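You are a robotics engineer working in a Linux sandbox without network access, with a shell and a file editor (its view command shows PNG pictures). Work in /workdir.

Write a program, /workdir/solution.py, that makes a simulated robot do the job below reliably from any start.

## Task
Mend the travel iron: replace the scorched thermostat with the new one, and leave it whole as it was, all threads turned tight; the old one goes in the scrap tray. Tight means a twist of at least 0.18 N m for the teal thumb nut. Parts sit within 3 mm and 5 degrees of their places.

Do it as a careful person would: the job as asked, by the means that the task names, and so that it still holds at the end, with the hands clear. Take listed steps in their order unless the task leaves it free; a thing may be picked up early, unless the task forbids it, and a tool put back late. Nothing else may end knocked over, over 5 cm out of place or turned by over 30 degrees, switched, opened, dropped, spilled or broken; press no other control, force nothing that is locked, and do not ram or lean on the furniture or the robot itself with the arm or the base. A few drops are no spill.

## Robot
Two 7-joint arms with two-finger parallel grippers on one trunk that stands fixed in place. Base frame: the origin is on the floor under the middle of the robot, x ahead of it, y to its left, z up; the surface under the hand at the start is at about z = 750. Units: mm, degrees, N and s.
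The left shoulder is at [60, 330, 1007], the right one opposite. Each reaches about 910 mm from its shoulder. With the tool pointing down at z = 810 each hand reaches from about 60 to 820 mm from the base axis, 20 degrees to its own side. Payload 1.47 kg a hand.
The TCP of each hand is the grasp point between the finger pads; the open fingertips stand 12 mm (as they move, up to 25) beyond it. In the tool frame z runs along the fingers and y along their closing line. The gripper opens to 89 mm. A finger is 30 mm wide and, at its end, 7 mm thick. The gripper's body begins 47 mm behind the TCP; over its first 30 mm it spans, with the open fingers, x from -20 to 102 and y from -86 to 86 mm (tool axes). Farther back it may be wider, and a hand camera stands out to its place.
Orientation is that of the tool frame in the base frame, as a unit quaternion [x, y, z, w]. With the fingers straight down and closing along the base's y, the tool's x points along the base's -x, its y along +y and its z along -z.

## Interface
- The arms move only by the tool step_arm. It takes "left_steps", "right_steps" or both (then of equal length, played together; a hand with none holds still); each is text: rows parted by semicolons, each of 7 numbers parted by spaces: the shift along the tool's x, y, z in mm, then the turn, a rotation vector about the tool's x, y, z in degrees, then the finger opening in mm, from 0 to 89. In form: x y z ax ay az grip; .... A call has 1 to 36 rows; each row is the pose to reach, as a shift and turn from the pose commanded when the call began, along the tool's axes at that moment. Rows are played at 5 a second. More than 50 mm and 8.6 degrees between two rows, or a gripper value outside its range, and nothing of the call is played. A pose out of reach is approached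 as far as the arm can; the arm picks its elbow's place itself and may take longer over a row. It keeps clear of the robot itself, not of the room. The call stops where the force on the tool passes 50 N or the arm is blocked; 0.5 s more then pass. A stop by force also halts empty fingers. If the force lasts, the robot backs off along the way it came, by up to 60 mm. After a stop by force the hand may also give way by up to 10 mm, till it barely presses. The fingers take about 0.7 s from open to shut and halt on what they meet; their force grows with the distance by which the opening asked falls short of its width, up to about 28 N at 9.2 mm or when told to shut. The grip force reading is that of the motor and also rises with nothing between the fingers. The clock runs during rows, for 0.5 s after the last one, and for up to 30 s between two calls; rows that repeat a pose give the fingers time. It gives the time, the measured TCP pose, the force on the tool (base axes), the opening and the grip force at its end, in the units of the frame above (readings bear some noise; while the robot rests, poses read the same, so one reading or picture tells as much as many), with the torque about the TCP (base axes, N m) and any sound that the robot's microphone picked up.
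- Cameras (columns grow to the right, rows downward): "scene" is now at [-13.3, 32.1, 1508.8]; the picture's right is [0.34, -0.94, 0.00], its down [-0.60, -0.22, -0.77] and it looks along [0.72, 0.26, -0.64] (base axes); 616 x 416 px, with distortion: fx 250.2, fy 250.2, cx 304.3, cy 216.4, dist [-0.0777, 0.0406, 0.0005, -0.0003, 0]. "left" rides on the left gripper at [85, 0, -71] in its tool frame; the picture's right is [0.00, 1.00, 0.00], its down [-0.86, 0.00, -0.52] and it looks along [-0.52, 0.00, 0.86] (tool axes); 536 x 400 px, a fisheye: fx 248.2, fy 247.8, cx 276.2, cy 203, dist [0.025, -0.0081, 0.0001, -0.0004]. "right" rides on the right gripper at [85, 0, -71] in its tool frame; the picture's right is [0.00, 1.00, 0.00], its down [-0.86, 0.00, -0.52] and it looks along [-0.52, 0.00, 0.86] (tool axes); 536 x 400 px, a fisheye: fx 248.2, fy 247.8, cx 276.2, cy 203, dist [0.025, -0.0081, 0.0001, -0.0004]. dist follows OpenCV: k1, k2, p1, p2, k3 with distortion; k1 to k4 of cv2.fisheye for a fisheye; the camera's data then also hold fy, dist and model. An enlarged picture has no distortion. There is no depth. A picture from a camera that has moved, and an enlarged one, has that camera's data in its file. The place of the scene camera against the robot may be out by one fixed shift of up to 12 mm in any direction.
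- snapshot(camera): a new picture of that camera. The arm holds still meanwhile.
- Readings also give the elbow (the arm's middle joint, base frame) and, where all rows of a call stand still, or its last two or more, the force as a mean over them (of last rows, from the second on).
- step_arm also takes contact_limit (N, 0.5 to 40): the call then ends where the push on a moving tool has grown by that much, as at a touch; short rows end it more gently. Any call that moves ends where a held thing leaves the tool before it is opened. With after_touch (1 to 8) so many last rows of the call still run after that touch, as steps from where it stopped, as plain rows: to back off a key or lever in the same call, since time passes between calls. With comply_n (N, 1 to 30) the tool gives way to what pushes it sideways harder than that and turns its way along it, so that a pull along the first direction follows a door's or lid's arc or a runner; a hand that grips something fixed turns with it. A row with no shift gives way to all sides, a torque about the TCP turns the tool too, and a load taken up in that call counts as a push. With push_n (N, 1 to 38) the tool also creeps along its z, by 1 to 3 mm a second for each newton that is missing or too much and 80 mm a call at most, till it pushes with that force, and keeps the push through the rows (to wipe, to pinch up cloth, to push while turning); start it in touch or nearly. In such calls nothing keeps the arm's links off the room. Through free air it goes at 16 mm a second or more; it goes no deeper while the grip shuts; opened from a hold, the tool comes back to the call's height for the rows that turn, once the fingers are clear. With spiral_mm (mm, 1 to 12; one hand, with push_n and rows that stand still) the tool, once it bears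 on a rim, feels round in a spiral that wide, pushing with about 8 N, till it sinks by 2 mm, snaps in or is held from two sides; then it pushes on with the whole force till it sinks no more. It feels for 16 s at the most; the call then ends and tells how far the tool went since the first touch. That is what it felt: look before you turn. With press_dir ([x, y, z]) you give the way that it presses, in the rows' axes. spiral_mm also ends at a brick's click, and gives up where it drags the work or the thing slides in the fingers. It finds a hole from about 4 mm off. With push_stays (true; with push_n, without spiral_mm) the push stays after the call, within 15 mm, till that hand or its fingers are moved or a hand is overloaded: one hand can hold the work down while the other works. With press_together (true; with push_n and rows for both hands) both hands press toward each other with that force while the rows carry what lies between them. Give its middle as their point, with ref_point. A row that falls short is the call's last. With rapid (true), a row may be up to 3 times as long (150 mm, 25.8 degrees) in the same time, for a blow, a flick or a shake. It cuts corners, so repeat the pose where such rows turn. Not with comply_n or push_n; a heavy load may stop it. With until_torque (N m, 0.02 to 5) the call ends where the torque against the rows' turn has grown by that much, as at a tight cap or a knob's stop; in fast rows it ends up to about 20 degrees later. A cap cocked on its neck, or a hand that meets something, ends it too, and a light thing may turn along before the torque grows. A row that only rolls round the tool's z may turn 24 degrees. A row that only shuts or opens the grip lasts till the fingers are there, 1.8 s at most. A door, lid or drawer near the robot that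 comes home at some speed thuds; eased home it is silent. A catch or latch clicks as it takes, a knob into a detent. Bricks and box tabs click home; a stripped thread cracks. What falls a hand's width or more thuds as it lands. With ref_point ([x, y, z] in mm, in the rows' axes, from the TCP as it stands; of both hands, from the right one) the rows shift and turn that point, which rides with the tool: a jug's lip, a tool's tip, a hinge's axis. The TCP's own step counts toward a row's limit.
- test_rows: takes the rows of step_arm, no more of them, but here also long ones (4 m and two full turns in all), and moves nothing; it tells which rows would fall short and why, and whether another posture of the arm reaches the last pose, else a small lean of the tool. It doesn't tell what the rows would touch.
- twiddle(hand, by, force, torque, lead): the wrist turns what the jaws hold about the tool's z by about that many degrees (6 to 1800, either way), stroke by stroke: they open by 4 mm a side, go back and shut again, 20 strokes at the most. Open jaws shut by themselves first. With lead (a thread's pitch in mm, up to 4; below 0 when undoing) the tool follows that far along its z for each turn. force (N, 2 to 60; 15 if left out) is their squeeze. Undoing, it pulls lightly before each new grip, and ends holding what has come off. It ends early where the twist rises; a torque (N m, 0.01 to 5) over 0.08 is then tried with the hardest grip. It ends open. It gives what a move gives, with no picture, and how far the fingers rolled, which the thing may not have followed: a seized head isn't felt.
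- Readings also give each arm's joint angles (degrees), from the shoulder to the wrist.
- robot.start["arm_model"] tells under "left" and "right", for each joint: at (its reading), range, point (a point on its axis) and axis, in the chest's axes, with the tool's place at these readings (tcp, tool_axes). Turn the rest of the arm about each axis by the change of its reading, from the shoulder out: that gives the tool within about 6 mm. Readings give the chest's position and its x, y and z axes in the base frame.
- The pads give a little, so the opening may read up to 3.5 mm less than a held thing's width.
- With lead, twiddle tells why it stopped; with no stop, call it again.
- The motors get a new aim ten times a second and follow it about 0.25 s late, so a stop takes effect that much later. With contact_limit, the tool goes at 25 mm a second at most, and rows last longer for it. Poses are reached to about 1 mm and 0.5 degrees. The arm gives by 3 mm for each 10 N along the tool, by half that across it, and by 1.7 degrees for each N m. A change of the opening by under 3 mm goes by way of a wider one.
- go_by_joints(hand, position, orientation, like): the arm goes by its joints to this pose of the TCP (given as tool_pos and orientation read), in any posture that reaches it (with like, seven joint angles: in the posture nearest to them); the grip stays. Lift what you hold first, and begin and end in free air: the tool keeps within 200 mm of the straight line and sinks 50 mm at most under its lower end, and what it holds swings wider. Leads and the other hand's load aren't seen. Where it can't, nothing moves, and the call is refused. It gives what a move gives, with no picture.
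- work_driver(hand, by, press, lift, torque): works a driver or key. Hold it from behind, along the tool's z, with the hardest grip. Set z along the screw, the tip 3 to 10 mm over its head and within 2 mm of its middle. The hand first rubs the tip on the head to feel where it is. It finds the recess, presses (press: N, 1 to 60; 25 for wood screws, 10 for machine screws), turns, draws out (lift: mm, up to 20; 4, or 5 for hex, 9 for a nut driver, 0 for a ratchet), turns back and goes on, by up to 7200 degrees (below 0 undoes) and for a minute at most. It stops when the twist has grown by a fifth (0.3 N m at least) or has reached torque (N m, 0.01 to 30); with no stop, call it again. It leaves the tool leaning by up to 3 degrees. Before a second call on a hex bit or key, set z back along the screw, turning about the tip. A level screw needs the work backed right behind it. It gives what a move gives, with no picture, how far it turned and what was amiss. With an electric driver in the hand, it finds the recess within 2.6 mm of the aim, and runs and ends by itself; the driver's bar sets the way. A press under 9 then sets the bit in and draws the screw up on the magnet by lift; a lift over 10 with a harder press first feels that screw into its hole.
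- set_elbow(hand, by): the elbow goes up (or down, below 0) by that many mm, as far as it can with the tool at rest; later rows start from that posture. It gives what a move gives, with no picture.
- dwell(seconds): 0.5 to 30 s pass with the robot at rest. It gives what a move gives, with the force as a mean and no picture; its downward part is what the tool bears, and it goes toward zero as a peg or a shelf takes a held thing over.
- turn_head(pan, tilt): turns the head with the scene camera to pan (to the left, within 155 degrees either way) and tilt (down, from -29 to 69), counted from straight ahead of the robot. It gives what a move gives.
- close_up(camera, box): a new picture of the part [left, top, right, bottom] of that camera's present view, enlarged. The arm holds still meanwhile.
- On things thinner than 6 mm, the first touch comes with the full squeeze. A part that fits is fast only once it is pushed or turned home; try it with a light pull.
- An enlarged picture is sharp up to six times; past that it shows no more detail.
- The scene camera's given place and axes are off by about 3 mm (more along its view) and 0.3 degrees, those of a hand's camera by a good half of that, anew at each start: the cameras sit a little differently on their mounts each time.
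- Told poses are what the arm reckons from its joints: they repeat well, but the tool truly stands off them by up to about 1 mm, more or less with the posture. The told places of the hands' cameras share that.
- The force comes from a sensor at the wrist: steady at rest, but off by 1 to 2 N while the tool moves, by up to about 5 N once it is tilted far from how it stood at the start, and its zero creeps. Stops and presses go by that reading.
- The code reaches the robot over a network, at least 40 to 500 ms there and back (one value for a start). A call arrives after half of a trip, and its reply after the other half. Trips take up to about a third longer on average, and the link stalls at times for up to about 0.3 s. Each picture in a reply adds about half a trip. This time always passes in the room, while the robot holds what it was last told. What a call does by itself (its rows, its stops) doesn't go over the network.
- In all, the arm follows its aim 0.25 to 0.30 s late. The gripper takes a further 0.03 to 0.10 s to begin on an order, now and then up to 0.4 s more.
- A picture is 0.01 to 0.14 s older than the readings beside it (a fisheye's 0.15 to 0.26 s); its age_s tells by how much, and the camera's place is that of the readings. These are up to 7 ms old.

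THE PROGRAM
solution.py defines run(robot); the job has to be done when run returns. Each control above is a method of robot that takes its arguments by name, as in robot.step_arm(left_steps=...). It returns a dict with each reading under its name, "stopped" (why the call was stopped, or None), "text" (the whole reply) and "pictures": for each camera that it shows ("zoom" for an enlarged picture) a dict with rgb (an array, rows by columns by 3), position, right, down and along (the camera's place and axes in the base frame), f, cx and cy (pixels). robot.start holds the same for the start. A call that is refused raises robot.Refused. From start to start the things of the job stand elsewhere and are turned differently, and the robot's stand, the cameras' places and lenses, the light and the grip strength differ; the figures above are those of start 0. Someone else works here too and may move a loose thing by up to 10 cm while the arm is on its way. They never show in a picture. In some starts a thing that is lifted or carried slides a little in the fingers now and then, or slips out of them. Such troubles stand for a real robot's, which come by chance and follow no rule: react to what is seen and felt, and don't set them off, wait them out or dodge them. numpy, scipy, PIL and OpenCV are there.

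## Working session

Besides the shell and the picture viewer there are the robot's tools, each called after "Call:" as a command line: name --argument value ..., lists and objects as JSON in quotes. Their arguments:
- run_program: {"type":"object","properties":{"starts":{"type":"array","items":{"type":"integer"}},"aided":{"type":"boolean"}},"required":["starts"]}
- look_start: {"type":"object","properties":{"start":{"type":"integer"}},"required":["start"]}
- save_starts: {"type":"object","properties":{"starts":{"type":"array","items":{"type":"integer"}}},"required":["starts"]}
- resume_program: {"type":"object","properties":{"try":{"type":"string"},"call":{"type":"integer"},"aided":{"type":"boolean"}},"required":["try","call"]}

Start 0 reads:
clock: 0.0
left_tool_pos: [395.9, 238.8, 1080.8]
left_orientation: [-0.001, 1.0, -0.001, 0.0]
left_wrist_force: [0.0, 0.0, 0.0]
left_moment: [0.0, 0.0, 0.0]
left_width: 88.8
left_grasp_force: 0.1
left_joint angles: [83.0, -43.2, -45.5, 120.7, -29.2, 92.3, -134.8]
left_elbow: [75.9, 506.8, 1246.0]
right_tool_pos: [430.8, -168.1, 1074.2]
right_orientation: [0.0, 1.0, 0.0, 0.0]
right_wrist_force: [0.0, 0.0, 0.0]
right_moment: [0.0, 0.0, 0.0]
right_width: 88.8
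right_grasp_force: 0.1
right_joint angles: [82.5, -23.7, -47.9, 113.7, -17.4, 83.0, -140.6]
right_elbow: [87.1, -420.0, 1290.0]
chest position: [-0.1, -0.1, 1007.2]
chest axes: [[1.0, -0.0002, 0.0], [0.0002, 1.0, 0.0], [0.0, 0.0, 1.0]]
head pan, tilt: [19.9, 39.8]
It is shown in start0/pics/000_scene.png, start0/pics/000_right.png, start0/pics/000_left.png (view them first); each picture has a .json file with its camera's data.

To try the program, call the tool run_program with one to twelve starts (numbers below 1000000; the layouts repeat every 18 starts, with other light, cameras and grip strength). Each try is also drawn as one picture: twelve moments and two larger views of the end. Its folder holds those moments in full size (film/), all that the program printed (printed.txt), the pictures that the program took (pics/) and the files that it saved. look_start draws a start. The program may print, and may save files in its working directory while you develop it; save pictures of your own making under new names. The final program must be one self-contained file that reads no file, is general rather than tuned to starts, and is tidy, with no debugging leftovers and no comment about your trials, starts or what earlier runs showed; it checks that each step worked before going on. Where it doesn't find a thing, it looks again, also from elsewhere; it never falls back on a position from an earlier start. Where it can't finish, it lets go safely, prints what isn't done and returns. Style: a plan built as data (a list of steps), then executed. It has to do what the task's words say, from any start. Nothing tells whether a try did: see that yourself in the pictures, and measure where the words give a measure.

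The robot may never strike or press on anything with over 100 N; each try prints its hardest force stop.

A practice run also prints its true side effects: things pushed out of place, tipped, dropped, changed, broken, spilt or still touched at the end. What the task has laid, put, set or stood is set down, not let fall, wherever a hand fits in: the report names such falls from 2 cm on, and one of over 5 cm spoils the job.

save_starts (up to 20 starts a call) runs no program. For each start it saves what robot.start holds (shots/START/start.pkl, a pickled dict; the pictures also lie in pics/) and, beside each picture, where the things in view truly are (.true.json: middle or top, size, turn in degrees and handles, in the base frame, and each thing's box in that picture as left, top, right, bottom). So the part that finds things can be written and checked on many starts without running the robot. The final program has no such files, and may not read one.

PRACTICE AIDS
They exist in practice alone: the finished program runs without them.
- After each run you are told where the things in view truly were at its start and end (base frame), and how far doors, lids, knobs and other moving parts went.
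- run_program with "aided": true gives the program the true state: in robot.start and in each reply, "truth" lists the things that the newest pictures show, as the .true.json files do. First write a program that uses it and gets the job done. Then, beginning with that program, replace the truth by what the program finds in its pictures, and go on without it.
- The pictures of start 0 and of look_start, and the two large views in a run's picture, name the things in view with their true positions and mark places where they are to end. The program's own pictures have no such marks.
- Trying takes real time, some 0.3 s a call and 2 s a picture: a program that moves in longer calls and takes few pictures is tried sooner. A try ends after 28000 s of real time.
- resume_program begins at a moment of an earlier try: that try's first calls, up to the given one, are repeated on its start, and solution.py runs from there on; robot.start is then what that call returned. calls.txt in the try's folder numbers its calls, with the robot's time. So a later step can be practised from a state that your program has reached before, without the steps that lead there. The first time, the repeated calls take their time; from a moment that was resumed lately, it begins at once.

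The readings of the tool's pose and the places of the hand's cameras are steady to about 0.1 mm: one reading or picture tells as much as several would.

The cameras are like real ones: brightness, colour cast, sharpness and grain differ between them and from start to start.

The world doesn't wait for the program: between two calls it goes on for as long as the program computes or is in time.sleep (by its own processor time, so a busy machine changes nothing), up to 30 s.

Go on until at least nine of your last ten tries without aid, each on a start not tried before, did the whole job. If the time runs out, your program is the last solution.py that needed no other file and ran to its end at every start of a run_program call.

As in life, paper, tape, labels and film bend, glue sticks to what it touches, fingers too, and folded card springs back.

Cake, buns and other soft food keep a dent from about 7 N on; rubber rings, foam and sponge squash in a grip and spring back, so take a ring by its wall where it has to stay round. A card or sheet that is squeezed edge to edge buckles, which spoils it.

```bash
cd /workdir; ls -laR . | head -50; cat start0/pics/*.json; nproc; python3 -V
```

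```text
.:
total 16
drwxr-xr-x  4 agent agent 4096 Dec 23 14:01 .
drwxr-xr-x 22 root  root  4096 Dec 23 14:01 ..
drwxr-xr-x  2 agent agent 4096 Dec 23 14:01 pics
drwxr-xr-x  3 agent agent 4096 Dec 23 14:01 start0

./pics:
total 8
drwxr-xr-x 2 agent agent 4096 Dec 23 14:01 .
drwxr-xr-x 4 agent agent 4096 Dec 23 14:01 ..

./start0:
total 12
drwxr-xr-x 3 agent agent 4096 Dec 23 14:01 .
drwxr-xr-x 4 agent agent 4096 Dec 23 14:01 ..
drwxr-xr-x 2 agent agent 4096 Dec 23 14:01 pics

./start0/pics:
total 920
drwxr-xr-x 2 agent agent   4096 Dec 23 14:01 .
drwxr-xr-x 3 agent agent   4096 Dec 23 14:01 ..
-rw-r--r-- 1 agent agent    269 Jan  1  1970 000_left.json
-rw-r--r-- 1 agent agent 328646 Jan  1  1970 000_left.png
-rw-r--r-- 1 agent agent    270 Jan  1  1970 000_right.json
-rw-r--r-- 1 agent agent 266254 Jan  1  1970 000_right.png
-rw-r--r-- 1 agent agent    274 Jan  1  1970 000_scene.json
-rw-r--r-- 1 agent agent 315946 Jan  1  1970 000_scene.png
{"position": [310.0, 238.0, 1150.8], "right": [-0.0022, 1.0, -0.0018], "down": [0.857, 0.0027, 0.5153], "along": [0.5153, -0.0003, -0.857], "f": 248.2, "cx": 276.2, "cy": 203.0, "fy": 247.8, "dist": [0.025, -0.0081, 0.0001, -0.0004], "model": "fisheye", "age_s": 0.158}{"position": [345.5, -169.0, 1144.6], "right": [0.0002, 1.0, 0.0014], "down": [0.8569, -0.0009, 0.5155], "along": [0.5155, 0.0011, -0.8569], "f": 248.2, "cx": 276.2, "cy": 203.0, "fy": 247.8, "dist": [0.025, -0.0081, 0.0001, -0.0004], "model": "fisheye", "age_s": 0.196}{"position": [-13.3, 32.1, 1508.8], "right": [0.3396, -0.9406, 0.0], "down": [-0.6027, -0.2176, -0.7678], "along": [0.7221, 0.2607, -0.6407], "f": 250.2, "cx": 304.3, "cy": 216.4, "fy": 250.2, "dist": [-0.0777, 0.0406, 0.0005, -0.0003, 0], "model": "radial", "age_s": 0.046}2
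Python 3.13.15
```

View /workdir/start0/pics/000_scene.png

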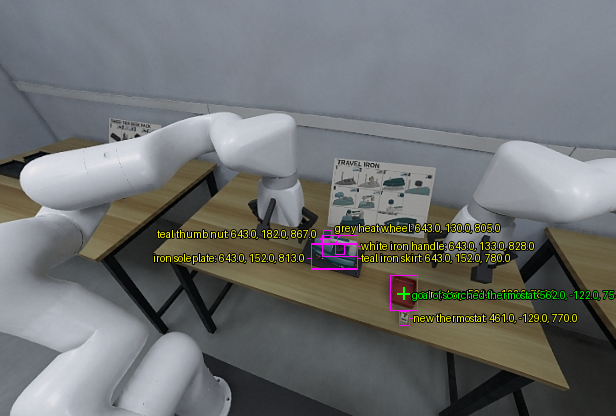

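View /workdir/start0/pics/000_right.png

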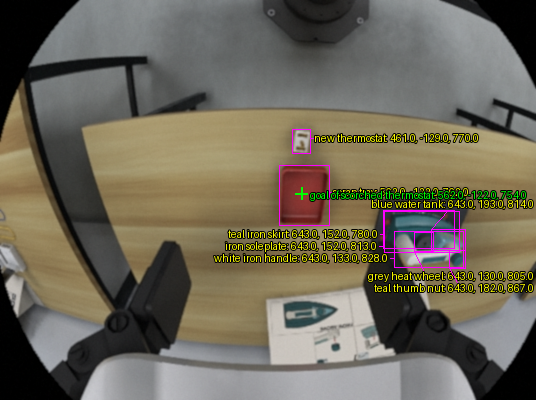

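View /workdir/start0/pics/000_left.png

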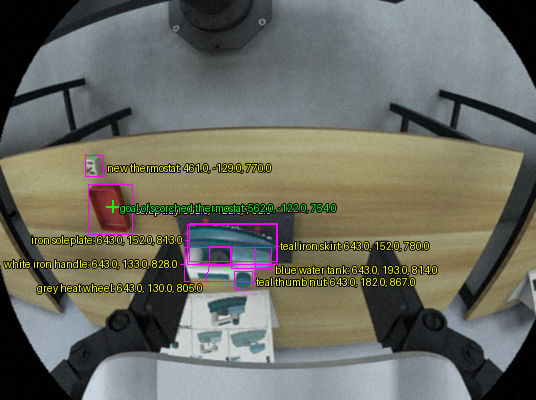

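Call:
save_starts --starts '[0,1,2,3,4,5,6,7,8,9,10,11,12,13,14,15,16,17]'

```text
shots/0: start.pkl, pics/000_scene.true.json, pics/000_right.true.json, pics/000_left.true.json
shots/1: start.pkl, pics/000_scene.true.json, pics/000_right.true.json, pics/000_left.true.json
shots/2: start.pkl, pics/000_scene.true.json, pics/000_right.true.json, pics/000_left.true.json
shots/3: start.pkl, pics/000_scene.true.json, pics/000_right.true.json, pics/000_left.true.json
shots/4: start.pkl, pics/000_scene.true.json, pics/000_right.true.json, pics/000_left.true.json
shots/5: start.pkl, pics/000_scene.true.json, pics/000_right.true.json, pics/000_left.true.json
shots/6: start.pkl, pics/000_scene.true.json, pics/000_right.true.json, pics/000_left.true.json
shots/7: start.pkl, pics/000_scene.true.json, pics/000_right.true.json, pics/000_left.true.json
shots/8: start.pkl, pics/000_scene.true.json, pics/000_right.true.json, pics/000_left.true.json
shots/9: start.pkl, pics/000_scene.true.json, pics/000_right.true.json, pics/000_left.true.json
shots/10: start.pkl, pics/000_scene.true.json, pics/000_right.true.json, pics/000_left.true.json
shots/11: start.pkl, pics/000_scene.true.json, pics/000_right.true.json, pics/000_left.true.json
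shots/12: start.pkl, pics/000_scene.true.json, pics/000_right.true.json, pics/000_left.true.json
shots/13: start.pkl, pics/000_scene.true.json, pics/000_right.true.json, pics/000_left.true.json
shots/14: start.pkl, pics/000_scene.true.json, pics/000_right.true.json, pics/000_left.true.json
shots/15: start.pkl, pics/000_scene.true.json, pics/000_right.true.json, pics/000_left.true.json
shots/16: start.pkl, pics/000_scene.true.json, pics/000_right.true.json, pics/000_left.true.json
shots/17: start.pkl, pics/000_scene.true.json, pics/000_right.true.json, pics/000_left.true.json
```

```bash
cd /workdir; ls shots/0 shots/0/pics; cat shots/0/pics/000_right.true.json; echo; cat shots/0/pics/000_scene.true.json; python3 -c "
import pickle
d=pickle.load(open('shots/0/start.pkl','rb'))
for k,v in d.items():
    if k=='pictures':
        for c,p in v.items(): print(c,{a:(b if a!='rgb' else b.shape) for a,b in p.items()})
    else: print(k,':',v)
"
```

```text
shots/0:
pics
start.pkl

shots/0/pics:
000_left.json
000_left.png
000_left.true.json
000_right.json
000_right.png
000_right.true.json
000_scene.json
000_scene.png
000_scene.true.json
{"time_s": 0.0, "things": [{"name": "new thermostat", "centre": [461.0, -129.0, 770.0], "size": [34.0, 22.0, 40.0], "yaw": 174.0, "tilt": 0, "foot_top_z": [750.0, 789.0], "box": [292, 129, 310, 153]}, {"name": "teal iron skirt", "centre": [643.0, 152.0, 780.0], "size": [177.0, 90.0, 35.0], "yaw": -90.0, "tilt": 0, "foot_top_z": [763.0, 798.0], "box": [384, 211, 459, 252]}, {"name": "grey heat wheel", "centre": [643.0, 130.0, 805.0], "size": [34.0, 33.0, 14.0], "yaw": -90.0, "tilt": 0, "foot_top_z": [798.0, 812.0], "box": [414, 232, 433, 251]}, {"name": "blue water tank", "centre": [643.0, 193.0, 814.0], "size": [73.0, 43.0, 32.0], "yaw": -90.0,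 "tilt": 0, "foot_top_z": [798.0, 830.0], "box": [431, 229, 465, 250]}, {"name": "white iron handle", "centre": [643.0, 133.0, 828.0], "size": [134.0, 32.0, 60.0], "yaw": -90.0, "tilt": 0, "foot_top_z": [798.0, 858.0], "box": [394, 231, 463, 267]}, {"name": "teal thumb nut", "centre": [643.0, 182.0, 867.0], "size": [27.0, 27.0, 18.0], "yaw": -90.0, "tilt": 0, "foot_top_z": [858.0, 876.0], "box": [449, 250, 465, 268]}, {"name": "scrap tray", "top": [562.0, -122.0, 754.0], "size": [104.0, 74.0], "yaw": -2.0}, {"name": "scrap tray", "centre": [562.0, -122.0, 762.0], "size": [110.0, 80.0, 25.0], "yaw": -2.0, "tilt": 0, "foot_top_z": [750.0, 775.0], "box": [279, 165, 329, 225]}, {"name": "iron soleplate", "centre": [643.0, 152.0, 813.0], "size": [180.0, 92.0, 111.0], "yaw": -90.0, "tilt": 0, "foot_top_z": [758.0, 869.0], "box": [383, 210, 454, 248]}]}
{"time_s": 0.0, "things": [{"name": "new thermostat", "centre": [461.0, -129.0, 770.0], "size": [34.0, 22.0, 40.0], "yaw": 174.0, "tilt": 0, "foot_top_z": [750.0, 789.0], "box": [399, 311, 409, 325]}, {"name": "teal iron skirt", "centre": [643.0, 152.0, 780.0], "size": [177.0, 90.0, 35.0], "yaw": -90.0, "tilt": 0, "foot_top_z": [763.0, 798.0], "box": [311, 243, 357, 268]}, {"name": "grey heat wheel", "centre": [643.0, 130.0, 805.0], "size": [34.0, 33.0, 14.0], "yaw": -90.0, "tilt": 0, "foot_top_z": [798.0, 812.0], "box": [335, 244, 344, 254]}, {"name": "blue water tank", "centre": [643.0, 193.0, 814.0], "size": [73.0, 43.0, 32.0], "yaw": -90.0, "tilt": 0, "foot_top_z": [798.0, 830.0]}, {"name": "white iron handle", "centre": [643.0, 133.0, 828.0], "size": [134.0, 32.0, 60.0], "yaw": -90.0, "tilt": 0, "foot_top_z": [798.0, 858.0], "box": [322, 235, 357, 256]}, {"name": "teal thumb nut", "centre": [643.0, 182.0, 867.0], "size": [27.0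, 27.0, 18.0], "yaw": -90.0, "tilt": 0, "foot_top_z": [858.0, 876.0], "box": [323, 230, 331, 238]}, {"name": "scrap tray", "top": [562.0, -122.0, 754.0], "size": [104.0, 74.0], "yaw": -2.0}, {"name": "scrap tray", "centre": [562.0, -122.0, 762.0], "size": [110.0, 80.0, 25.0], "yaw": -2.0, "tilt": 0, "foot_top_z": [750.0, 775.0], "box": [390, 275, 417, 310]}, {"name": "iron soleplate", "centre": [643.0, 152.0, 813.0], "size": [180.0, 92.0, 111.0], "yaw": -90.0, "tilt": 0, "foot_top_z": [758.0, 869.0], "box": [311, 244, 357, 269]}]}stopped : None
text : clock: 0.0
left_tool_pos: [395.9, 238.8, 1080.8]
left_orientation: [-0.001, 1.0, -0.001, 0.0]
left_wrist_force: [0.0, 0.0, 0.0]
left_moment: [0.0, 0.0, 0.0]
left_width: 88.8
left_grasp_force: 0.1
left_joint angles: [83.0, -43.2, -45.5, 120.7, -29.2, 92.3, -134.8]
left_elbow: [75.9, 506.8, 1246.0]
right_tool_pos: [430.8, -168.1, 1074.2]
right_orientation: [0.0, 1.0, 0.0, 0.0]
right_wrist_force: [0.0, 0.0, 0.0]
right_moment: [0.0, 0.0, 0.0]
right_width: 88.8
right_grasp_force: 0.1
right_joint angles: [82.5, -23.7, -47.9, 113.7, -17.4, 83.0, -140.6]
right_elbow: [87.1, -420.0, 1290.0]
chest position: [-0.1, -0.1, 1007.2]
chest axes: [[1.0, -0.0002, 0.0], [0.0002, 1.0, 0.0], [0.0, 0.0, 1.0]]
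head pan, tilt: [19.9, 39.8]
clock : 0.0
left_tool_pos : [395.9, 238.8, 1080.8]
left_orientation : [-0.001, 1.0, -0.001, 0.0]
left_wrist_force : [0.0, 0.0, 0.0]
left_moment : [0.0, 0.0, 0.0]
left_width : 88.8
left_grasp_force : 0.1
left_joint angles : [83.0, -43.2, -45.5, 120.7, -29.2, 92.3, -134.8]
left_elbow : [75.9, 506.8, 1246.0]
right_tool_pos : [430.8, -168.1, 1074.2]
right_orientation : [0.0, 1.0, 0.0, 0.0]
right_wrist_force : [0.0, 0.0, 0.0]
right_moment : [0.0, 0.0, 0.0]
right_width : 88.8
right_grasp_force : 0.1
right_joint angles : [82.5, -23.7, -47.9, 113.7, -17.4, 83.0, -140.6]
right_elbow : [87.1, -420.0, 1290.0]
chest position : [-0.1, -0.1, 1007.2]
chest axes : [[1.0, -0.0002, 0.0], [0.0002, 1.0, 0.0], [0.0, 0.0, 1.0]]
head pan, tilt : [19.9, 39.8]
scene {'position': array([ -13.3,   32.1, 1508.8]), 'right': array([ 0.3396, -0.9406,  0.    ]), 'down': array([-0.6027, -0.2176, -0.7678]), 'along': array([ 0.7221,  0.2607, -0.6407]), 'f': 250.2, 'cx': 304.3, 'cy': 216.4, 'fy': 250.2, 'dist': array([-0.0777,  0.0406,  0.0005, -0.0003,  0.    ]), 'model': 'radial', 'age_s': 0.046, 'rgb': (416, 616, 3)}
right {'position': array([ 345.5, -169. , 1144.6]), 'right': array([2.0e-04, 1.0e+00, 1.4e-03]), 'down': array([ 0.8569, -0.0009,  0.5155]), 'along': array([ 0.5155,  0.0011, -0.8569]), 'f': 248.2, 'cx': 276.2, 'cy': 203.0, 'fy': 247.8, 'dist': array([ 0.025 , -0.0081,  0.0001, -0.0004]), 'model': 'fisheye', 'age_s': 0.196, 'rgb': (400, 536, 3)}
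left {'position': array([ 310. ,  238. , 1150.8]), 'right': array([-0.0022,  1.    , -0.0018]), 'down': array([0.857 , 0.0027, 0.5153]), 'along': array([ 5.153e-01, -3.000e-04, -8.570e-01]), 'f': 248.2, 'cx': 276.2, 'cy': 203.0, 'fy': 247.8, 'dist': array([ 0.025 , -0.0081,  0.0001, -0.0004]), 'model': 'fisheye', 'age_s': 0.158, 'rgb': (400, 536, 3)}
arm_model : {'left': {'at': [83.01, -43.23, -45.51, 120.66, -29.17, 92.3, -134.76], 'range': [[-175.0, 175.0], [-116.0, 118.0], [-175.0, 175.0], [-3.0, 181.0], [-175.0, 175.0], [-95.0, 178.0], [-175.0, 175.0]], 'point': [[60.0, 330.0, 0.0], [60.0, 330.0, 0.0], [35.6, 529.2, 213.5], [76.0, 507.1, 238.7], [342.4, 293.4, 320.4], [342.4, 293.4, 320.4], [395.9, 239.3, 223.5]], 'axis': [[0.0, 0.0, -1.0], [0.9926, 0.1217, 0.0], [0.0834, -0.6798, -0.7286], [0.6324, 0.6012, -0.4886], [-0.705, 0.708, -0.0413], [0.7087, 0.7055, -0.0017], [0.0004, 0.0021, 1.0]], 'slides': [False, False, False, False, False, False, False], 'tcp': [395.9, 239.0, 73.7], 'tool_axes': [[-1.0, -0.002, 0.0004], [-0.002, 1.0, -0.0021], [-0.0004, -0.0021, -1.0]]}, 'right': {'at': [82.49, -23.65, -47.85, 113.73, -17.4, 82.97, -140.64], 'range': [[-175.0, 175.0], [-116.0, 118.0], [-175.0, 175.0], [-3.0, 181.0], [-175.0, 175.0], [-95.0, 178.0], [-175.0, 175.0]], 'point': [[60.0, -330.0, 0.0], [60.0, -330.0, 0.0], [44.6, -446.6, 268.4], [87.4, -419.6, 282.5], [372.0, -216.4, 314.1], [372.0, -216.4, 314.1], [430.8, -168.1, 217.1]], 'axis': [[0.0, 0.0, 1.0], [-0.9914, 0.1307, 0.0], [-0.0524, -0.3978, 0.916], [-0.5766, 0.761, 0.2975], [0.7675, 0.6293, -0.1221], [-0.634, 0.7734, 0.0007], [-0.0001, 0.0008, -1.0]], 'slides': [False, False, False, False, False, False, False], 'tcp': [430.8, -168.0, 67.3], 'tool_axes': [[-1.0, 0.0002, 0.0001], [0.0002, 1.0, 0.0008], [-0.0001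, 0.0008, -1.0]]}}
```

```bash
cd /workdir; python3 -c "
import json,glob,pickle
for s in range(18):
    T={}
    for f in glob.glob(f'shots/{s}/pics/*.true.json'):
        d=json.load(open(f))
        L=d if isinstance(d,list) else d.get('things',d)
        for t in L: T[t['name']]=t
    d=pickle.load(open(f'shots/{s}/start.pkl','rb'))
    print('==',s,d['left_tool_pos'],d['right_tool_pos'],d['chest position'],d['head pan, tilt'])
    for n,t in sorted(T.items()): print('  ',{k:v for k,v in t.items() if k!='box'})
" | head -230; pip list 2>/dev/null
```

```text
== 0 [395.9, 238.8, 1080.8] [430.8, -168.1, 1074.2] [-0.1, -0.1, 1007.2] [19.9, 39.8]
   {'name': 'blue water tank', 'centre': [643.0, 193.0, 814.0], 'size': [73.0, 43.0, 32.0], 'yaw': -90.0, 'tilt': 0, 'foot_top_z': [798.0, 830.0]}
   {'name': 'grey heat wheel', 'centre': [643.0, 130.0, 805.0], 'size': [34.0, 33.0, 14.0], 'yaw': -90.0, 'tilt': 0, 'foot_top_z': [798.0, 812.0]}
   {'name': 'iron soleplate', 'centre': [643.0, 152.0, 813.0], 'size': [180.0, 92.0, 111.0], 'yaw': -90.0, 'tilt': 0, 'foot_top_z': [758.0, 869.0]}
   {'name': 'new thermostat', 'centre': [461.0, -129.0, 770.0], 'size': [34.0, 22.0, 40.0], 'yaw': 174.0, 'tilt': 0, 'foot_top_z': [750.0, 789.0]}
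   {'name': 'scrap tray', 'centre': [562.0, -122.0, 762.0], 'size': [110.0, 80.0, 25.0], 'yaw': -2.0, 'tilt': 0, 'foot_top_z': [750.0, 775.0]}
   {'name': 'teal iron skirt', 'centre': [643.0, 152.0, 780.0], 'size': [177.0, 90.0, 35.0], 'yaw': -90.0, 'tilt': 0, 'foot_top_z': [763.0, 798.0]}
   {'name': 'teal thumb nut', 'centre': [643.0, 182.0, 867.0], 'size': [27.0, 27.0, 18.0], 'yaw': -90.0, 'tilt': 0, 'foot_top_z': [858.0, 876.0]}
   {'name': 'white iron handle', 'centre': [643.0, 133.0, 828.0], 'size': [134.0, 32.0, 60.0], 'yaw': -90.0, 'tilt': 0, 'foot_top_z': [798.0, 858.0]}
== 1 [403.0, 227.6, 1062.1] [376.4, -108.4, 1083.5] [-0.0, 0.1, 1006.9] [12.7, 40.4]
   {'name': 'blue water tank', 'centre': [743.0, 243.0, 814.0], 'size': [73.0, 43.0, 32.0], 'yaw': -90.0, 'tilt': 0, 'foot_top_z': [798.0, 830.0]}
   {'name': 'grey heat wheel', 'centre': [743.0, 180.0, 805.0], 'size': [34.0, 33.0, 14.0], 'yaw': -90.0, 'tilt': 0, 'foot_top_z': [798.0, 812.0]}
   {'name': 'new thermostat', 'centre': [583.0, 71.0, 770.0], 'size': [34.0, 22.0, 40.0], 'yaw': 122.0, 'tilt': 0, 'foot_top_z': [750.0, 789.0]}
   {'name': 'scrap tray', 'top': [768.0, -19.0, 754.0], 'size': [104.0, 74.0], 'yaw': 123.0}
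   {'name': 'teal iron skirt', 'centre': [743.0, 202.0, 780.0], 'size': [177.0, 90.0, 35.0], 'yaw': -90.0, 'tilt': 0, 'foot_top_z': [763.0, 798.0]}
   {'name': 'teal thumb nut', 'centre': [743.0, 232.0, 867.0], 'size': [27.0, 27.0, 18.0], 'yaw': -90.0, 'tilt': 0, 'foot_top_z': [858.0, 876.0]}
   {'name': 'white iron handle', 'centre': [743.0, 183.0, 828.0], 'size': [134.0, 32.0, 60.0], 'yaw': -90.0, 'tilt': 0, 'foot_top_z': [798.0, 858.0]}
== 2 [333.6, 204.5, 1136.5] [385.2, -71.0, 1101.9] [0.2, -0.2, 1007.0] [14.2, 47.4]
   {'name': 'blue water tank', 'centre': [693.0, 243.0, 814.0], 'size': [73.0, 43.0, 32.0], 'yaw': -90.0, 'tilt': 0, 'foot_top_z': [798.0, 830.0]}
   {'name': 'grey heat wheel', 'centre': [693.0, 180.0, 805.0], 'size': [34.0, 33.0, 14.0], 'yaw': -90.0, 'tilt': 0, 'foot_top_z': [798.0, 812.0]}
   {'name': 'new thermostat', 'centre': [591.0, -13.0, 770.0], 'size': [34.0, 22.0, 40.0], 'yaw': 118.0, 'tilt': 0, 'foot_top_z': [750.0, 789.0]}
   {'name': 'scrap tray', 'top': [714.0, 13.0, 754.0], 'size': [104.0, 74.0], 'yaw': -158.0}
   {'name': 'teal iron skirt', 'centre': [693.0, 202.0, 780.0], 'size': [177.0, 90.0, 35.0], 'yaw': -90.0, 'tilt': 0, 'foot_top_z': [763.0, 798.0]}
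   {'name': 'teal thumb nut', 'centre': [693.0, 232.0, 867.0], 'size': [27.0, 27.0, 18.0], 'yaw': -90.0, 'tilt': 0, 'foot_top_z': [858.0, 876.0]}
   {'name': 'white iron handle', 'centre': [693.0, 183.0, 828.0], 'size': [134.0, 32.0, 60.0], 'yaw': -90.0, 'tilt': 0, 'foot_top_z': [798.0, 858.0]}
== 3 [347.8, 179.6, 1117.1] [383.3, -80.8, 1127.5] [-0.0, -0.1, 1007.0] [3.6, 46.0]
   {'name': 'blue water tank', 'centre': [643.0, 193.0, 814.0], 'size': [73.0, 43.0, 32.0], 'yaw': -90.0, 'tilt': 0, 'foot_top_z': [798.0, 830.0]}
   {'name': 'grey heat wheel', 'centre': [643.0, 130.0, 805.0], 'size': [34.0, 33.0, 14.0], 'yaw': -90.0, 'tilt': 0, 'foot_top_z': [798.0, 812.0]}
   {'name': 'new thermostat', 'centre': [657.0, -37.0, 770.0], 'size': [34.0, 22.0, 40.0], 'yaw': 79.0, 'tilt': 0, 'foot_top_z': [750.0, 789.0]}
   {'name': 'scrap tray', 'top': [763.0, -100.0, 754.0], 'size': [104.0, 74.0], 'yaw': -90.0}
   {'name': 'teal iron skirt', 'centre': [643.0, 152.0, 780.0], 'size': [177.0, 90.0, 35.0], 'yaw': -90.0, 'tilt': 0, 'foot_top_z': [763.0, 798.0]}
   {'name': 'teal thumb nut', 'centre': [643.0, 182.0, 867.0], 'size': [27.0, 27.0, 18.0], 'yaw': -90.0, 'tilt': 0, 'foot_top_z': [858.0, 876.0]}
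   {'name': 'white iron handle', 'centre': [643.0, 133.0, 828.0], 'size': [134.0, 32.0, 60.0], 'yaw': -90.0, 'tilt': 0, 'foot_top_z': [798.0, 858.0]}
== 4 [332.2, 207.0, 1131.8] [368.8, -132.5, 1109.5] [-0.0, -0.1, 1007.1] [5.8, 48.1]
   {'name': 'grey heat wheel', 'centre': [693.0, 130.0, 805.0], 'size': [34.0, 33.0, 14.0], 'yaw': -90.0, 'tilt': 0, 'foot_top_z': [798.0, 812.0]}
   {'name': 'new thermostat', 'centre': [698.0, -103.0, 770.0], 'size': [34.0, 22.0, 40.0], 'yaw': -28.0, 'tilt': 0, 'foot_top_z': [750.0, 789.0]}
   {'name': 'scrap tray', 'centre': [586.0, -123.0, 762.0], 'size': [110.0, 80.0, 25.0], 'yaw': -120.0, 'tilt': 0, 'foot_top_z': [750.0, 775.0]}
   {'name': 'teal iron skirt', 'centre': [693.0, 152.0, 780.0], 'size': [177.0, 90.0, 35.0], 'yaw': -90.0, 'tilt': 0, 'foot_top_z': [763.0, 798.0]}
   {'name': 'teal thumb nut', 'centre': [693.0, 182.0, 867.0], 'size': [27.0, 27.0, 18.0], 'yaw': -90.0, 'tilt': 0, 'foot_top_z': [858.0, 876.0]}
   {'name': 'white iron handle', 'centre': [693.0, 133.0, 828.0], 'size': [134.0, 32.0, 60.0], 'yaw': -90.0, 'tilt': 0, 'foot_top_z': [798.0, 858.0]}
== 5 [381.9, 261.4, 1074.3] [376.2, -108.4, 1089.7] [0.1, 0.2, 1007.0] [3.4, 49.5]
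   {'name': 'blue water tank', 'centre': [593.0, 243.0, 814.0], 'size': [73.0, 43.0, 32.0], 'yaw': -90.0, 'tilt': 0, 'foot_top_z': [798.0, 830.0]}
   {'name': 'grey heat wheel', 'centre': [593.0, 180.0, 805.0], 'size': [34.0, 33.0, 14.0], 'yaw': -90.0, 'tilt': 0, 'foot_top_z': [798.0, 812.0]}
   {'name': 'iron soleplate', 'centre': [593.0, 202.0, 813.0], 'size': [180.0, 92.0, 111.0], 'yaw': -90.0, 'tilt': 0, 'foot_top_z': [758.0, 869.0]}
   {'name': 'new thermostat', 'centre': [426.0, 11.0, 770.0], 'size': [34.0, 22.0, 40.0], 'yaw': 41.0, 'tilt': 0, 'foot_top_z': [750.0, 789.0]}
   {'name': 'scrap tray', 'centre': [529.0, -90.0, 762.0], 'size': [110.0, 80.0, 25.0], 'yaw': 99.0, 'tilt': 0, 'foot_top_z': [750.0, 775.0]}
   {'name': 'teal iron skirt', 'centre': [593.0, 202.0, 780.0], 'size': [177.0, 90.0, 35.0], 'yaw': -90.0, 'tilt': 0, 'foot_top_z': [763.0, 798.0]}
   {'name': 'teal thumb nut', 'centre': [593.0, 232.0, 867.0], 'size': [27.0, 27.0, 18.0], 'yaw': -90.0, 'tilt': 0, 'foot_top_z': [858.0, 876.0]}
   {'name': 'white iron handle', 'centre': [593.0, 183.0, 828.0], 'size': [134.0, 32.0, 60.0], 'yaw': -90.0, 'tilt': 0, 'foot_top_z': [798.0, 858.0]}
== 6 [432.2, 166.4, 1074.6] [349.7, -176.4, 1145.7] [0.2, 0.1, 1006.9] [-1.9, 46.2]
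   {'name': 'blue water tank', 'centre': [643.0, 143.0, 814.0], 'size': [73.0, 43.0, 32.0], 'yaw': -90.0, 'tilt': 0, 'foot_top_z': [798.0, 830.0]}
   {'name': 'grey heat wheel', 'centre': [643.0, 80.0, 805.0], 'size': [34.0, 33.0, 14.0], 'yaw': -90.0, 'tilt': 0, 'foot_top_z': [798.0, 812.0]}
   {'name': 'iron soleplate', 'centre': [643.0, 102.0, 813.0], 'size': [180.0, 92.0, 111.0], 'yaw': -90.0, 'tilt': 0, 'foot_top_z': [758.0, 869.0]}
   {'name': 'new thermostat', 'centre': [624.0, -52.0, 770.0], 'size': [34.0, 22.0, 40.0], 'yaw': 168.0, 'tilt': 0, 'foot_top_z': [750.0, 789.0]}
   {'name': 'scrap tray', 'top': [650.0, -153.0, 754.0], 'size': [104.0, 74.0], 'yaw': 93.0}
   {'name': 'teal iron skirt', 'centre': [643.0, 102.0, 780.0], 'size': [177.0, 90.0, 35.0], 'yaw': -90.0, 'tilt': 0, 'foot_top_z': [763.0, 798.0]}
   {'name': 'teal thumb nut', 'centre': [643.0, 132.0, 867.0], 'size': [27.0, 27.0, 18.0], 'yaw': -90.0, 'tilt': 0, 'foot_top_z': [858.0, 876.0]}
   {'name': 'white iron handle', 'centre': [643.0, 83.0, 828.0], 'size': [134.0, 32.0, 60.0], 'yaw': -90.0, 'tilt': 0, 'foot_top_z': [798.0, 858.0]}
== 7 [390.7, 248.2, 1059.8] [373.3, -117.3, 1135.4] [-0.2, -0.2, 1007.1] [7.9, 47.7]
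   {'name': 'blue water tank', 'centre': [593.0, 243.0, 814.0], 'size': [73.0, 43.0, 32.0], 'yaw': -90.0, 'tilt': 0, 'foot_top_z': [798.0, 830.0]}
   {'name': 'grey heat wheel', 'centre': [593.0, 180.0, 805.0], 'size': [34.0, 33.0, 14.0], 'yaw': -90.0, 'tilt': 0, 'foot_top_z': [798.0, 812.0]}
   {'name': 'iron soleplate', 'centre': [593.0, 202.0, 813.0], 'size': [180.0, 92.0, 111.0], 'yaw': -90.0, 'tilt': 0, 'foot_top_z': [758.0, 869.0]}
   {'name': 'new thermostat', 'centre': [618.0, 34.0, 770.0], 'size': [34.0, 22.0, 40.0], 'yaw': -56.0, 'tilt': 0, 'foot_top_z': [750.0, 789.0]}
   {'name': 'scrap tray', 'top': [713.0, -50.0, 754.0], 'size': [104.0, 74.0], 'yaw': -90.0}
   {'name': 'teal iron skirt', 'centre': [593.0, 202.0, 780.0], 'size': [177.0, 90.0, 35.0], 'yaw': -90.0, 'tilt': 0, 'foot_top_z': [763.0, 798.0]}
   {'name': 'teal thumb nut', 'centre': [593.0, 232.0, 867.0], 'size': [27.0, 27.0, 18.0], 'yaw': -90.0, 'tilt': 0, 'foot_top_z': [858.0, 876.0]}
   {'name': 'white iron handle', 'centre': [593.0, 183.0, 828.0], 'size': [134.0, 32.0, 60.0], 'yaw': -90.0, 'tilt': 0, 'foot_top_z': [798.0, 858.0]}
== 8 [327.0, 628.2, 1149.7] [380.4, -91.9, 1088.4] [-0.0, 0.2, 1007.2] [-1.0, 45.1]
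   {'name': 'blue water tank', 'centre': [693.0, 193.0, 814.0], 'size': [73.0, 43.0, 32.0], 'yaw': -90.0, 'tilt': 0, 'foot_top_z': [798.0, 830.0]}
   {'name': 'grey heat wheel', 'centre': [693.0, 130.0, 805.0], 'size': [34.0, 33.0, 14.0], 'yaw': -90.0, 'tilt': 0, 'foot_top_z': [798.0, 812.0]}
   {'name': 'new thermostat', 'centre': [665.0, -35.0, 770.0], 'size': [34.0, 22.0, 40.0], 'yaw': 41.0, 'tilt': 0, 'foot_top_z': [750.0, 789.0]}
   {'name': 'scrap tray', 'top': [813.0, -100.0, 754.0], 'size': [104.0, 74.0], 'yaw': -90.0}
   {'name': 'teal iron skirt', 'centre': [693.0, 152.0, 780.0], 'size': [177.0, 90.0, 35.0], 'yaw': -90.0, 'tilt': 0, 'foot_top_z': [763.0, 798.0]}
   {'name': 'teal thumb nut', 'centre': [693.0, 182.0, 867.0], 'size': [27.0, 27.0, 18.0], 'yaw': -90.0, 'tilt': 0, 'foot_top_z': [858.0, 876.0]}
   {'name': 'white iron handle', 'centre': [693.0, 133.0, 828.0], 'size': [134.0, 32.0, 60.0], 'yaw': -90.0, 'tilt': 0, 'foot_top_z': [798.0, 858.0]}
== 9 [363.8, 145.2, 1102.9] [366.4, -138.2, 1094.3] [-0.3, 0.0, 1006.8] [-3.0, 46.5]
   {'name': 'grey heat wheel', 'centre': [693.0, 80.0, 805.0], 'size': [34.0, 33.0, 14.0], 'yaw': -90.0, 'tilt': 0, 'foot_top_z': [798.0, 812.0]}
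   {'name': 'new thermostat', 'centre': [552.0, -85.0, 770.0], 'size': [34.0, 22.0, 40.0], 'yaw': 171.0, 'tilt': 0, 'foot_top_z': [750.0, 789.0]}
   {'name': 'scrap tray', 'top': [813.0, -150.0, 754.0], 'size': [104.0, 74.0], 'yaw': -90.0}
   {'name': 'teal iron skirt', 'centre': [693.0, 102.0, 780.0], 'size': [177.0, 90.0, 35.0], 'yaw': -90.0, 'tilt': 0, 'foot_top_z': [763.0, 798.0]}
   {'name': 'teal thumb nut', 'centre': [693.0, 132.0, 867.0], 'size': [27.0, 27.0, 18.0], 'yaw': -90.0, 'tilt': 0, 'foot_top_z': [858.0, 876.0]}
   {'name': 'white iron handle', 'centre': [693.0, 83.0, 828.0], 'size': [134.0, 32.0, 60.0], 'yaw': -90.0, 'tilt': 0, 'foot_top_z': [798.0, 858.0]}
== 10 [381.0, 90.1, 1129.5] [418.5, -197.7, 1087.4] [0.1, 0.0, 1007.0] [-7.5, 52.8]
   {'name': 'blue water tank', 'centre': [543.0, 93.0, 814.0], 'size': [73.0, 43.0, 32.0], 'yaw': -90.0, 'tilt': 0, 'foot_top_z': [798.0, 830.0]}
   {'name': 'grey heat wheel', 'centre': [543.0, 30.0, 805.0], 'size': [34.0, 33.0, 14.0], 'yaw': -90.0, 'tilt': 0, 'foot_top_z': [798.0, 812.0]}
   {'name': 'iron soleplate', 'centre': [543.0, 52.0, 813.0], 'size': [180.0, 92.0, 111.0], 'yaw': -90.0, 'tilt': 0, 'foot_top_z': [758.0, 869.0]}
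   {'name': 'new thermostat', 'centre': [435.0, -146.0, 770.0], 'size': [34.0, 22.0, 40.0], 'yaw': -148.0, 'tilt': 0, 'foot_top_z': [750.0, 789.0]}
   {'name': 'scrap tray', 'centre': [484.0, -244.0, 762.0], 'size': [110.0, 80.0, 25.0], 'yaw': -93.0, 'tilt': 0, 'foot_top_z': [750.0, 775.0]}
   {'name': 'teal iron skirt', 'centre': [543.0, 52.0, 780.0], 'size': [177.0, 90.0, 35.0], 'yaw': -90.0, 'tilt': 0, 'foot_top_z': [763.0, 798.0]}
   {'name': 'teal thumb nut', 'centre': [543.0, 82.0, 867.0], 'size': [27.0, 27.0, 18.0], 'yaw': -90.0, 'tilt': 0, 'foot_top_z': [858.0, 876.0]}
   {'name': 'white iron handle', 'centre': [543.0, 33.0, 828.0], 'size': [134.0, 32.0, 60.0], 'yaw': -90.0, 'tilt': 0, 'foot_top_z': [798.0, 858.0]}
== 11 [338.6, 195.2, 1134.7] [381.4, -89.3, 1125.2] [-0.2, -0.0, 1007.0] [12.2, 48.4]
   {'name': 'blue water tank', 'centre': [643.0, 243.0, 814.0], 'size': [73.0, 43.0, 32.0], 'yaw': -90.0, 'tilt': 0, 'foot_top_z': [798.0, 830.0]}
   {'name': 'grey heat wheel', 'centre': [643.0, 180.0, 805.0], 'size': [34.0, 33.0, 14.0], 'yaw': -90.0, 'tilt': 0, 'foot_top_z': [798.0, 812.0]}
   {'name': 'new thermostat', 'centre': [520.0, 47.0, 770.0], 'size': [34.0, 22.0, 40.0], 'yaw': -131.0, 'tilt': 0, 'foot_top_z': [750.0, 789.0]}
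   {'name': 'scrap tray', 'top': [661.0, -16.0, 754.0], 'size': [104.0, 74.0], 'yaw': -9.0}
   {'name': 'teal iron skirt', 'centre': [643.0, 202.0, 780.0], 'size': [177.0, 90.0, 35.0], 'yaw': -90.0, 'tilt': 0, 'foot_top_z': [763.0, 798.0]}
   {'name': 'teal thumb nut', 'centre': [643.0, 232.0, 867.0], 'size': [27.0, 27.0, 18.0], 'yaw': -90.0, 'tilt': 0, 'foot_top_z': [858.0, 876.0]}
   {'name': 'white iron handle', 'centre': [643.0, 183.0, 828.0], 'size': [134.0, 32.0, 60.0], 'yaw': -90.0, 'tilt': 0, 'foot_top_z': [798.0, 858.0]}
== 12 [366.8, 138.6, 1122.6] [410.0, -214.2, 1051.9] [-0.0, -0.0, 1006.9] [0.5, 48.0]
   {'name': 'blue water tank', 'centre': [643.0, 143.0, 814.0], 'size': [73.0, 43.0, 32.0], 'yaw': -90.0, 'tilt': 0, 'foot_top_z': [798.0, 830.0]}
   {'name': 'grey heat wheel', 'centre': [643.0, 80.0, 805.0], 'size': [34.0, 33.0, 14.0], 'yaw': -90.0, 'tilt': 0, 'foot_top_z': [798.0, 812.0]}
   {'name': 'new thermostat', 'centre': [655.0, -86.0, 770.0], 'size': [34.0, 22.0, 40.0], 'yaw': 107.0, 'tilt': 0, 'foot_top_z': [750.0, 789.0]}
   {'name': 'scrap tray', 'centre': [578.0, -189.0, 762.0], 'size': [110.0, 80.0, 25.0], 'yaw': -129.0, 'tilt': 0, 'foot_top_z': [750.0, 775.0]}
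   {'name': 'teal iron skirt', 'centre': [643.0, 102.0, 780.0], 'size': [177.0, 90.0, 35.0], 'yaw': -90.0, 'tilt': 0, 'foot_top_z': [763.0, 798.0]}
   {'name': 'teal thumb nut', 'centre': [643.0, 132.0, 867.0], 'size': [27.0, 27.0, 18.0], 'yaw': -90.0, 'tilt': 0, 'foot_top_z': [858.0, 876.0]}
   {'name': 'white iron handle', 'centre': [643.0, 83.0, 828.0], 'size': [134.0, 32.0, 60.0], 'yaw': -90.0, 'tilt': 0, 'foot_top_z': [798.0, 858.0]}
== 13 [422.6, 189.3, 1055.2] [358.8, -157.3, 1112.5] [-0.1, 0.1, 1007.0] [-9.7, 49.7]
   {'name': 'blue water tank', 'centre': [693.0, 93.0, 814.0], 'size': [73.0, 43.0, 32.0], 'yaw': -90.0, 'tilt': 0, 'foot_top_z': [798.0, 830.0]}
   {'name': 'grey heat wheel', 'centre': [693.0, 30.0, 805.0], 'size': [34.0, 33.0, 14.0], 'yaw': -90.0, 'tilt': 0, 'foot_top_z': [798.0, 812.0]}
   {'name': 'iron soleplate', 'centre': [693.0, 52.0, 813.0], 'size': [180.0, 92.0, 111.0], 'yaw': -90.0, 'tilt': 0, 'foot_top_z': [758.0, 869.0]}
   {'name': 'new thermostat', 'centre': [518.0, -227.0, 770.0], 'size': [34.0, 22.0, 40.0], 'yaw': 135.0, 'tilt': 0, 'foot_top_z': [750.0, 789.0]}
   {'name': 'scrap tray', 'centre': [559.0, -22.0, 762.0], 'size': [110.0, 80.0, 25.0], 'yaw': 50.0, 'tilt': 0, 'foot_top_z': [750.0, 775.0]}
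   {'name': 'teal iron skirt', 'centre': [693.0, 52.0, 780.0], 'size': [177.0, 90.0, 35.0], 'yaw': -90.0, 'tilt': 0, 'foot_top_z': [763.0, 798.0]}
   {'name': 'teal thumb nut', 'centre': [693.0, 82.0, 867.0], 'size': [27.0, 27.0, 18.0], 'yaw': -90.0, 'tilt': 0, 'foot_top_z': [858.0, 876.0]}
   {'name': 'white iron handle', 'centre': [693.0, 33.0, 828.0], 'size': [134.0, 32.0, 60.0], 'yaw': -90.0, 'tilt': 0, 'foot_top_z': [798.0, 858.0]}
== 14 [345.4, 185.2, 1124.3] [375.5, -111.3, 1071.7] [-0.0, 0.1, 1007.0] [-0.9, 50.3]
   {'name': 'blue water tank', 'centre': [543.0, 243.0, 814.0], 'size': [73.0, 43.0, 32.0], 'yaw': -90.0, 'tilt': 0, 'foot_top_z': [798.0, 830.0]}
   {'name': 'grey heat wheel', 'centre': [543.0, 180.0, 805.0], 'size': [34.0, 33.0, 14.0], 'yaw': -90.0, 'tilt': 0, 'foot_top_z': [798.0, 812.0]}
   {'name': 'iron soleplate', 'centre': [543.0, 202.0, 813.0], 'size': [180.0, 92.0, 111.0], 'yaw': -90.0, 'tilt': 0, 'foot_top_z': [758.0, 869.0]}
   {'name': 'new thermostat', 'centre': [516.0, -154.0, 770.0], 'size': [34.0, 22.0, 40.0], 'yaw': 113.0, 'tilt': 0, 'foot_top_z': [750.0, 789.0]}
   {'name': 'scrap tray', 'centre': [663.0, -50.0, 762.0], 'size': [110.0, 80.0, 25.0], 'yaw': -90.0, 'tilt': 0, 'foot_top_z': [750.0, 775.0]}
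   {'name': 'teal iron skirt', 'centre': [543.0, 202.0, 780.0], 'size': [177.0, 90.0, 35.0], 'yaw': -90.0, 'tilt': 0, 'foot_top_z': [763.0, 798.0]}
   {'name': 'teal thumb nut', 'centre': [543.0, 232.0, 867.0], 'size': [27.0, 27.0, 18.0], 'yaw': -90.0, 'tilt': 0, 'foot_top_z': [858.0, 876.0]}
   {'name': 'white iron handle', 'centre': [543.0, 183.0, 828.0], 'size': [134.0, 32.0, 60.0], 'yaw': -90.0, 'tilt': 0, 'foot_top_z': [798.0, 858.0]}
== 15 [358.4, 157.7, 1142.7] [359.7, -154.2, 1100.6] [-0.2, 0.1, 1006.9] [-2.1, 50.3]
   {'name': 'blue water tank', 'centre': [543.0, 93.0, 814.0], 'size': [73.0, 43.0, 32.0], 'yaw': -90.0, 'tilt': 0, 'foot_top_z': [798.0, 830.0]}
   {'name': 'grey heat wheel', 'centre': [543.0, 30.0, 805.0], 'size': [34.0, 33.0, 14.0], 'yaw': -90.0, 'tilt': 0, 'foot_top_z': [798.0, 812.0]}
   {'name': 'iron soleplate', 'centre': [543.0, 52.0, 813.0], 'size': [180.0, 92.0, 111.0], 'yaw': -90.0, 'tilt': 0, 'foot_top_z': [758.0, 869.0]}
   {'name': 'new thermostat', 'centre': [543.0, -115.0, 770.0], 'size': [34.0, 22.0, 40.0], 'yaw': -48.0, 'tilt': 0, 'foot_top_z': [750.0, 789.0]}
   {'name': 'scrap tray', 'top': [663.0, -200.0, 754.0], 'size': [104.0, 74.0], 'yaw': -90.0}
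   {'name': 'teal iron skirt', 'centre': [543.0, 52.0, 780.0], 'size': [177.0, 90.0, 35.0], 'yaw': -90.0, 'tilt': 0, 'foot_top_z': [763.0, 798.0]}
   {'name': 'teal thumb nut', 'centre': [543.0, 82.0, 867.0], 'size': [27.0, 27.0, 18.0], 'yaw': -90.0, 'tilt': 0, 'foot_top_z': [858.0, 876.0]}
   {'name': 'white iron handle', 'centre': [543.0, 33.0, 828.0], 'size': [134.0, 32.0, 60.0], 'yaw': -90.0, 'tilt': 0, 'foot_top_z': [798.0, 858.0]}
== 16 [424.4, 183.5, 1051.6] [361.4, -151.3, 1089.7] [0.2, -0.1, 1007.1] [0.2, 47.9]
   {'name': 'blue water tank', 'centre': [693.0, 143.0, 814.0], 'size': [73.0, 43.0, 32.0], 'yaw': -90.0, 'tilt': 0, 'foot_top_z': [798.0, 830.0]}
   {'name': 'grey heat wheel', 'centre': [693.0, 80.0, 805.0], 'size': [34.0, 33.0, 14.0], 'yaw': -90.0, 'tilt': 0, 'foot_top_z': [798.0, 812.0]}
   {'name': 'iron soleplate', 'centre': [693.0, 102.0, 813.0], 'size': [180.0, 92.0, 111.0], 'yaw': -90.0, 'tilt': 0, 'foot_top_z': [758.0, 869.0]}
   {'name': 'new thermostat', 'centre': [667.0, -65.0, 770.0], 'size': [34.0, 22.0, 40.0], 'yaw': 113.0, 'tilt': 0, 'foot_top_z': [750.0, 789.0]}
   {'name': 'scrap tray', 'centre': [536.0, -33.0, 762.0], 'size': [110.0, 80.0, 25.0], 'yaw': -16.0, 'tilt': 0, 'foot_top_z': [750.0, 775.0]}
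   {'name': 'teal iron skirt', 'centre': [693.0, 102.0, 780.0], 'size': [177.0, 90.0, 35.0], 'yaw': -90.0, 'tilt': 0, 'foot_top_z': [763.0, 798.0]}
   {'name': 'teal thumb nut', 'centre': [693.0, 132.0, 867.0], 'size': [27.0, 27.0, 18.0], 'yaw': -90.0, 'tilt': 0, 'foot_top_z': [858.0, 876.0]}
   {'name': 'white iron handle', 'centre': [693.0, 83.0, 828.0], 'size': [134.0, 32.0, 60.0], 'yaw': -90.0, 'tilt': 0, 'foot_top_z': [798.0, 858.0]}
== 17 [421.4, 191.5, 1073.5] [430.5, -168.7, 1074.2] [-0.0, 0.0, 1007.1] [0.3, 53.7]
   {'name': 'blue water tank', 'centre': [543.0, 143.0, 814.0], 'size': [73.0, 43.0, 32.0], 'yaw': -90.0, 'tilt': 0, 'foot_top_z': [798.0, 830.0]}
   {'name': 'grey heat wheel', 'centre': [543.0, 80.0, 805.0], 'size': [34.0, 33.0, 14.0], 'yaw': -90.0, 'tilt': 0, 'foot_top_z': [798.0, 812.0]}
   {'name': 'iron soleplate', 'centre': [543.0, 102.0, 813.0], 'size': [180.0, 92.0, 111.0], 'yaw': -90.0, 'tilt': 0, 'foot_top_z': [758.0, 869.0]}
   {'name': 'new thermostat', 'centre': [655.0, 124.0, 770.0], 'size': [34.0, 22.0, 40.0], 'yaw': 55.0, 'tilt': 0, 'foot_top_z': [750.0, 789.0]}
   {'name': 'scrap tray', 'centre': [430.0, -183.0, 762.0], 'size': [110.0, 80.0, 25.0], 'yaw': 139.0, 'tilt': 0, 'foot_top_z': [750.0, 775.0]}
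   {'name': 'teal iron skirt', 'centre': [543.0, 102.0, 780.0], 'size': [177.0, 90.0, 35.0], 'yaw': -90.0, 'tilt': 0, 'foot_top_z': [763.0, 798.0]}
   {'name': 'teal thumb nut', 'centre': [543.0, 132.0, 867.0], 'size': [27.0, 27.0, 18.0], 'yaw': -90.0, 'tilt': 0, 'foot_top_z': [858.0, 876.0]}
   {'name': 'white iron handle', 'centre': [543.0, 83.0, 828.0], 'size': [134.0, 32.0, 60.0], 'yaw': -90.0, 'tilt': 0, 'foot_top_z': [798.0, 858.0]}
```

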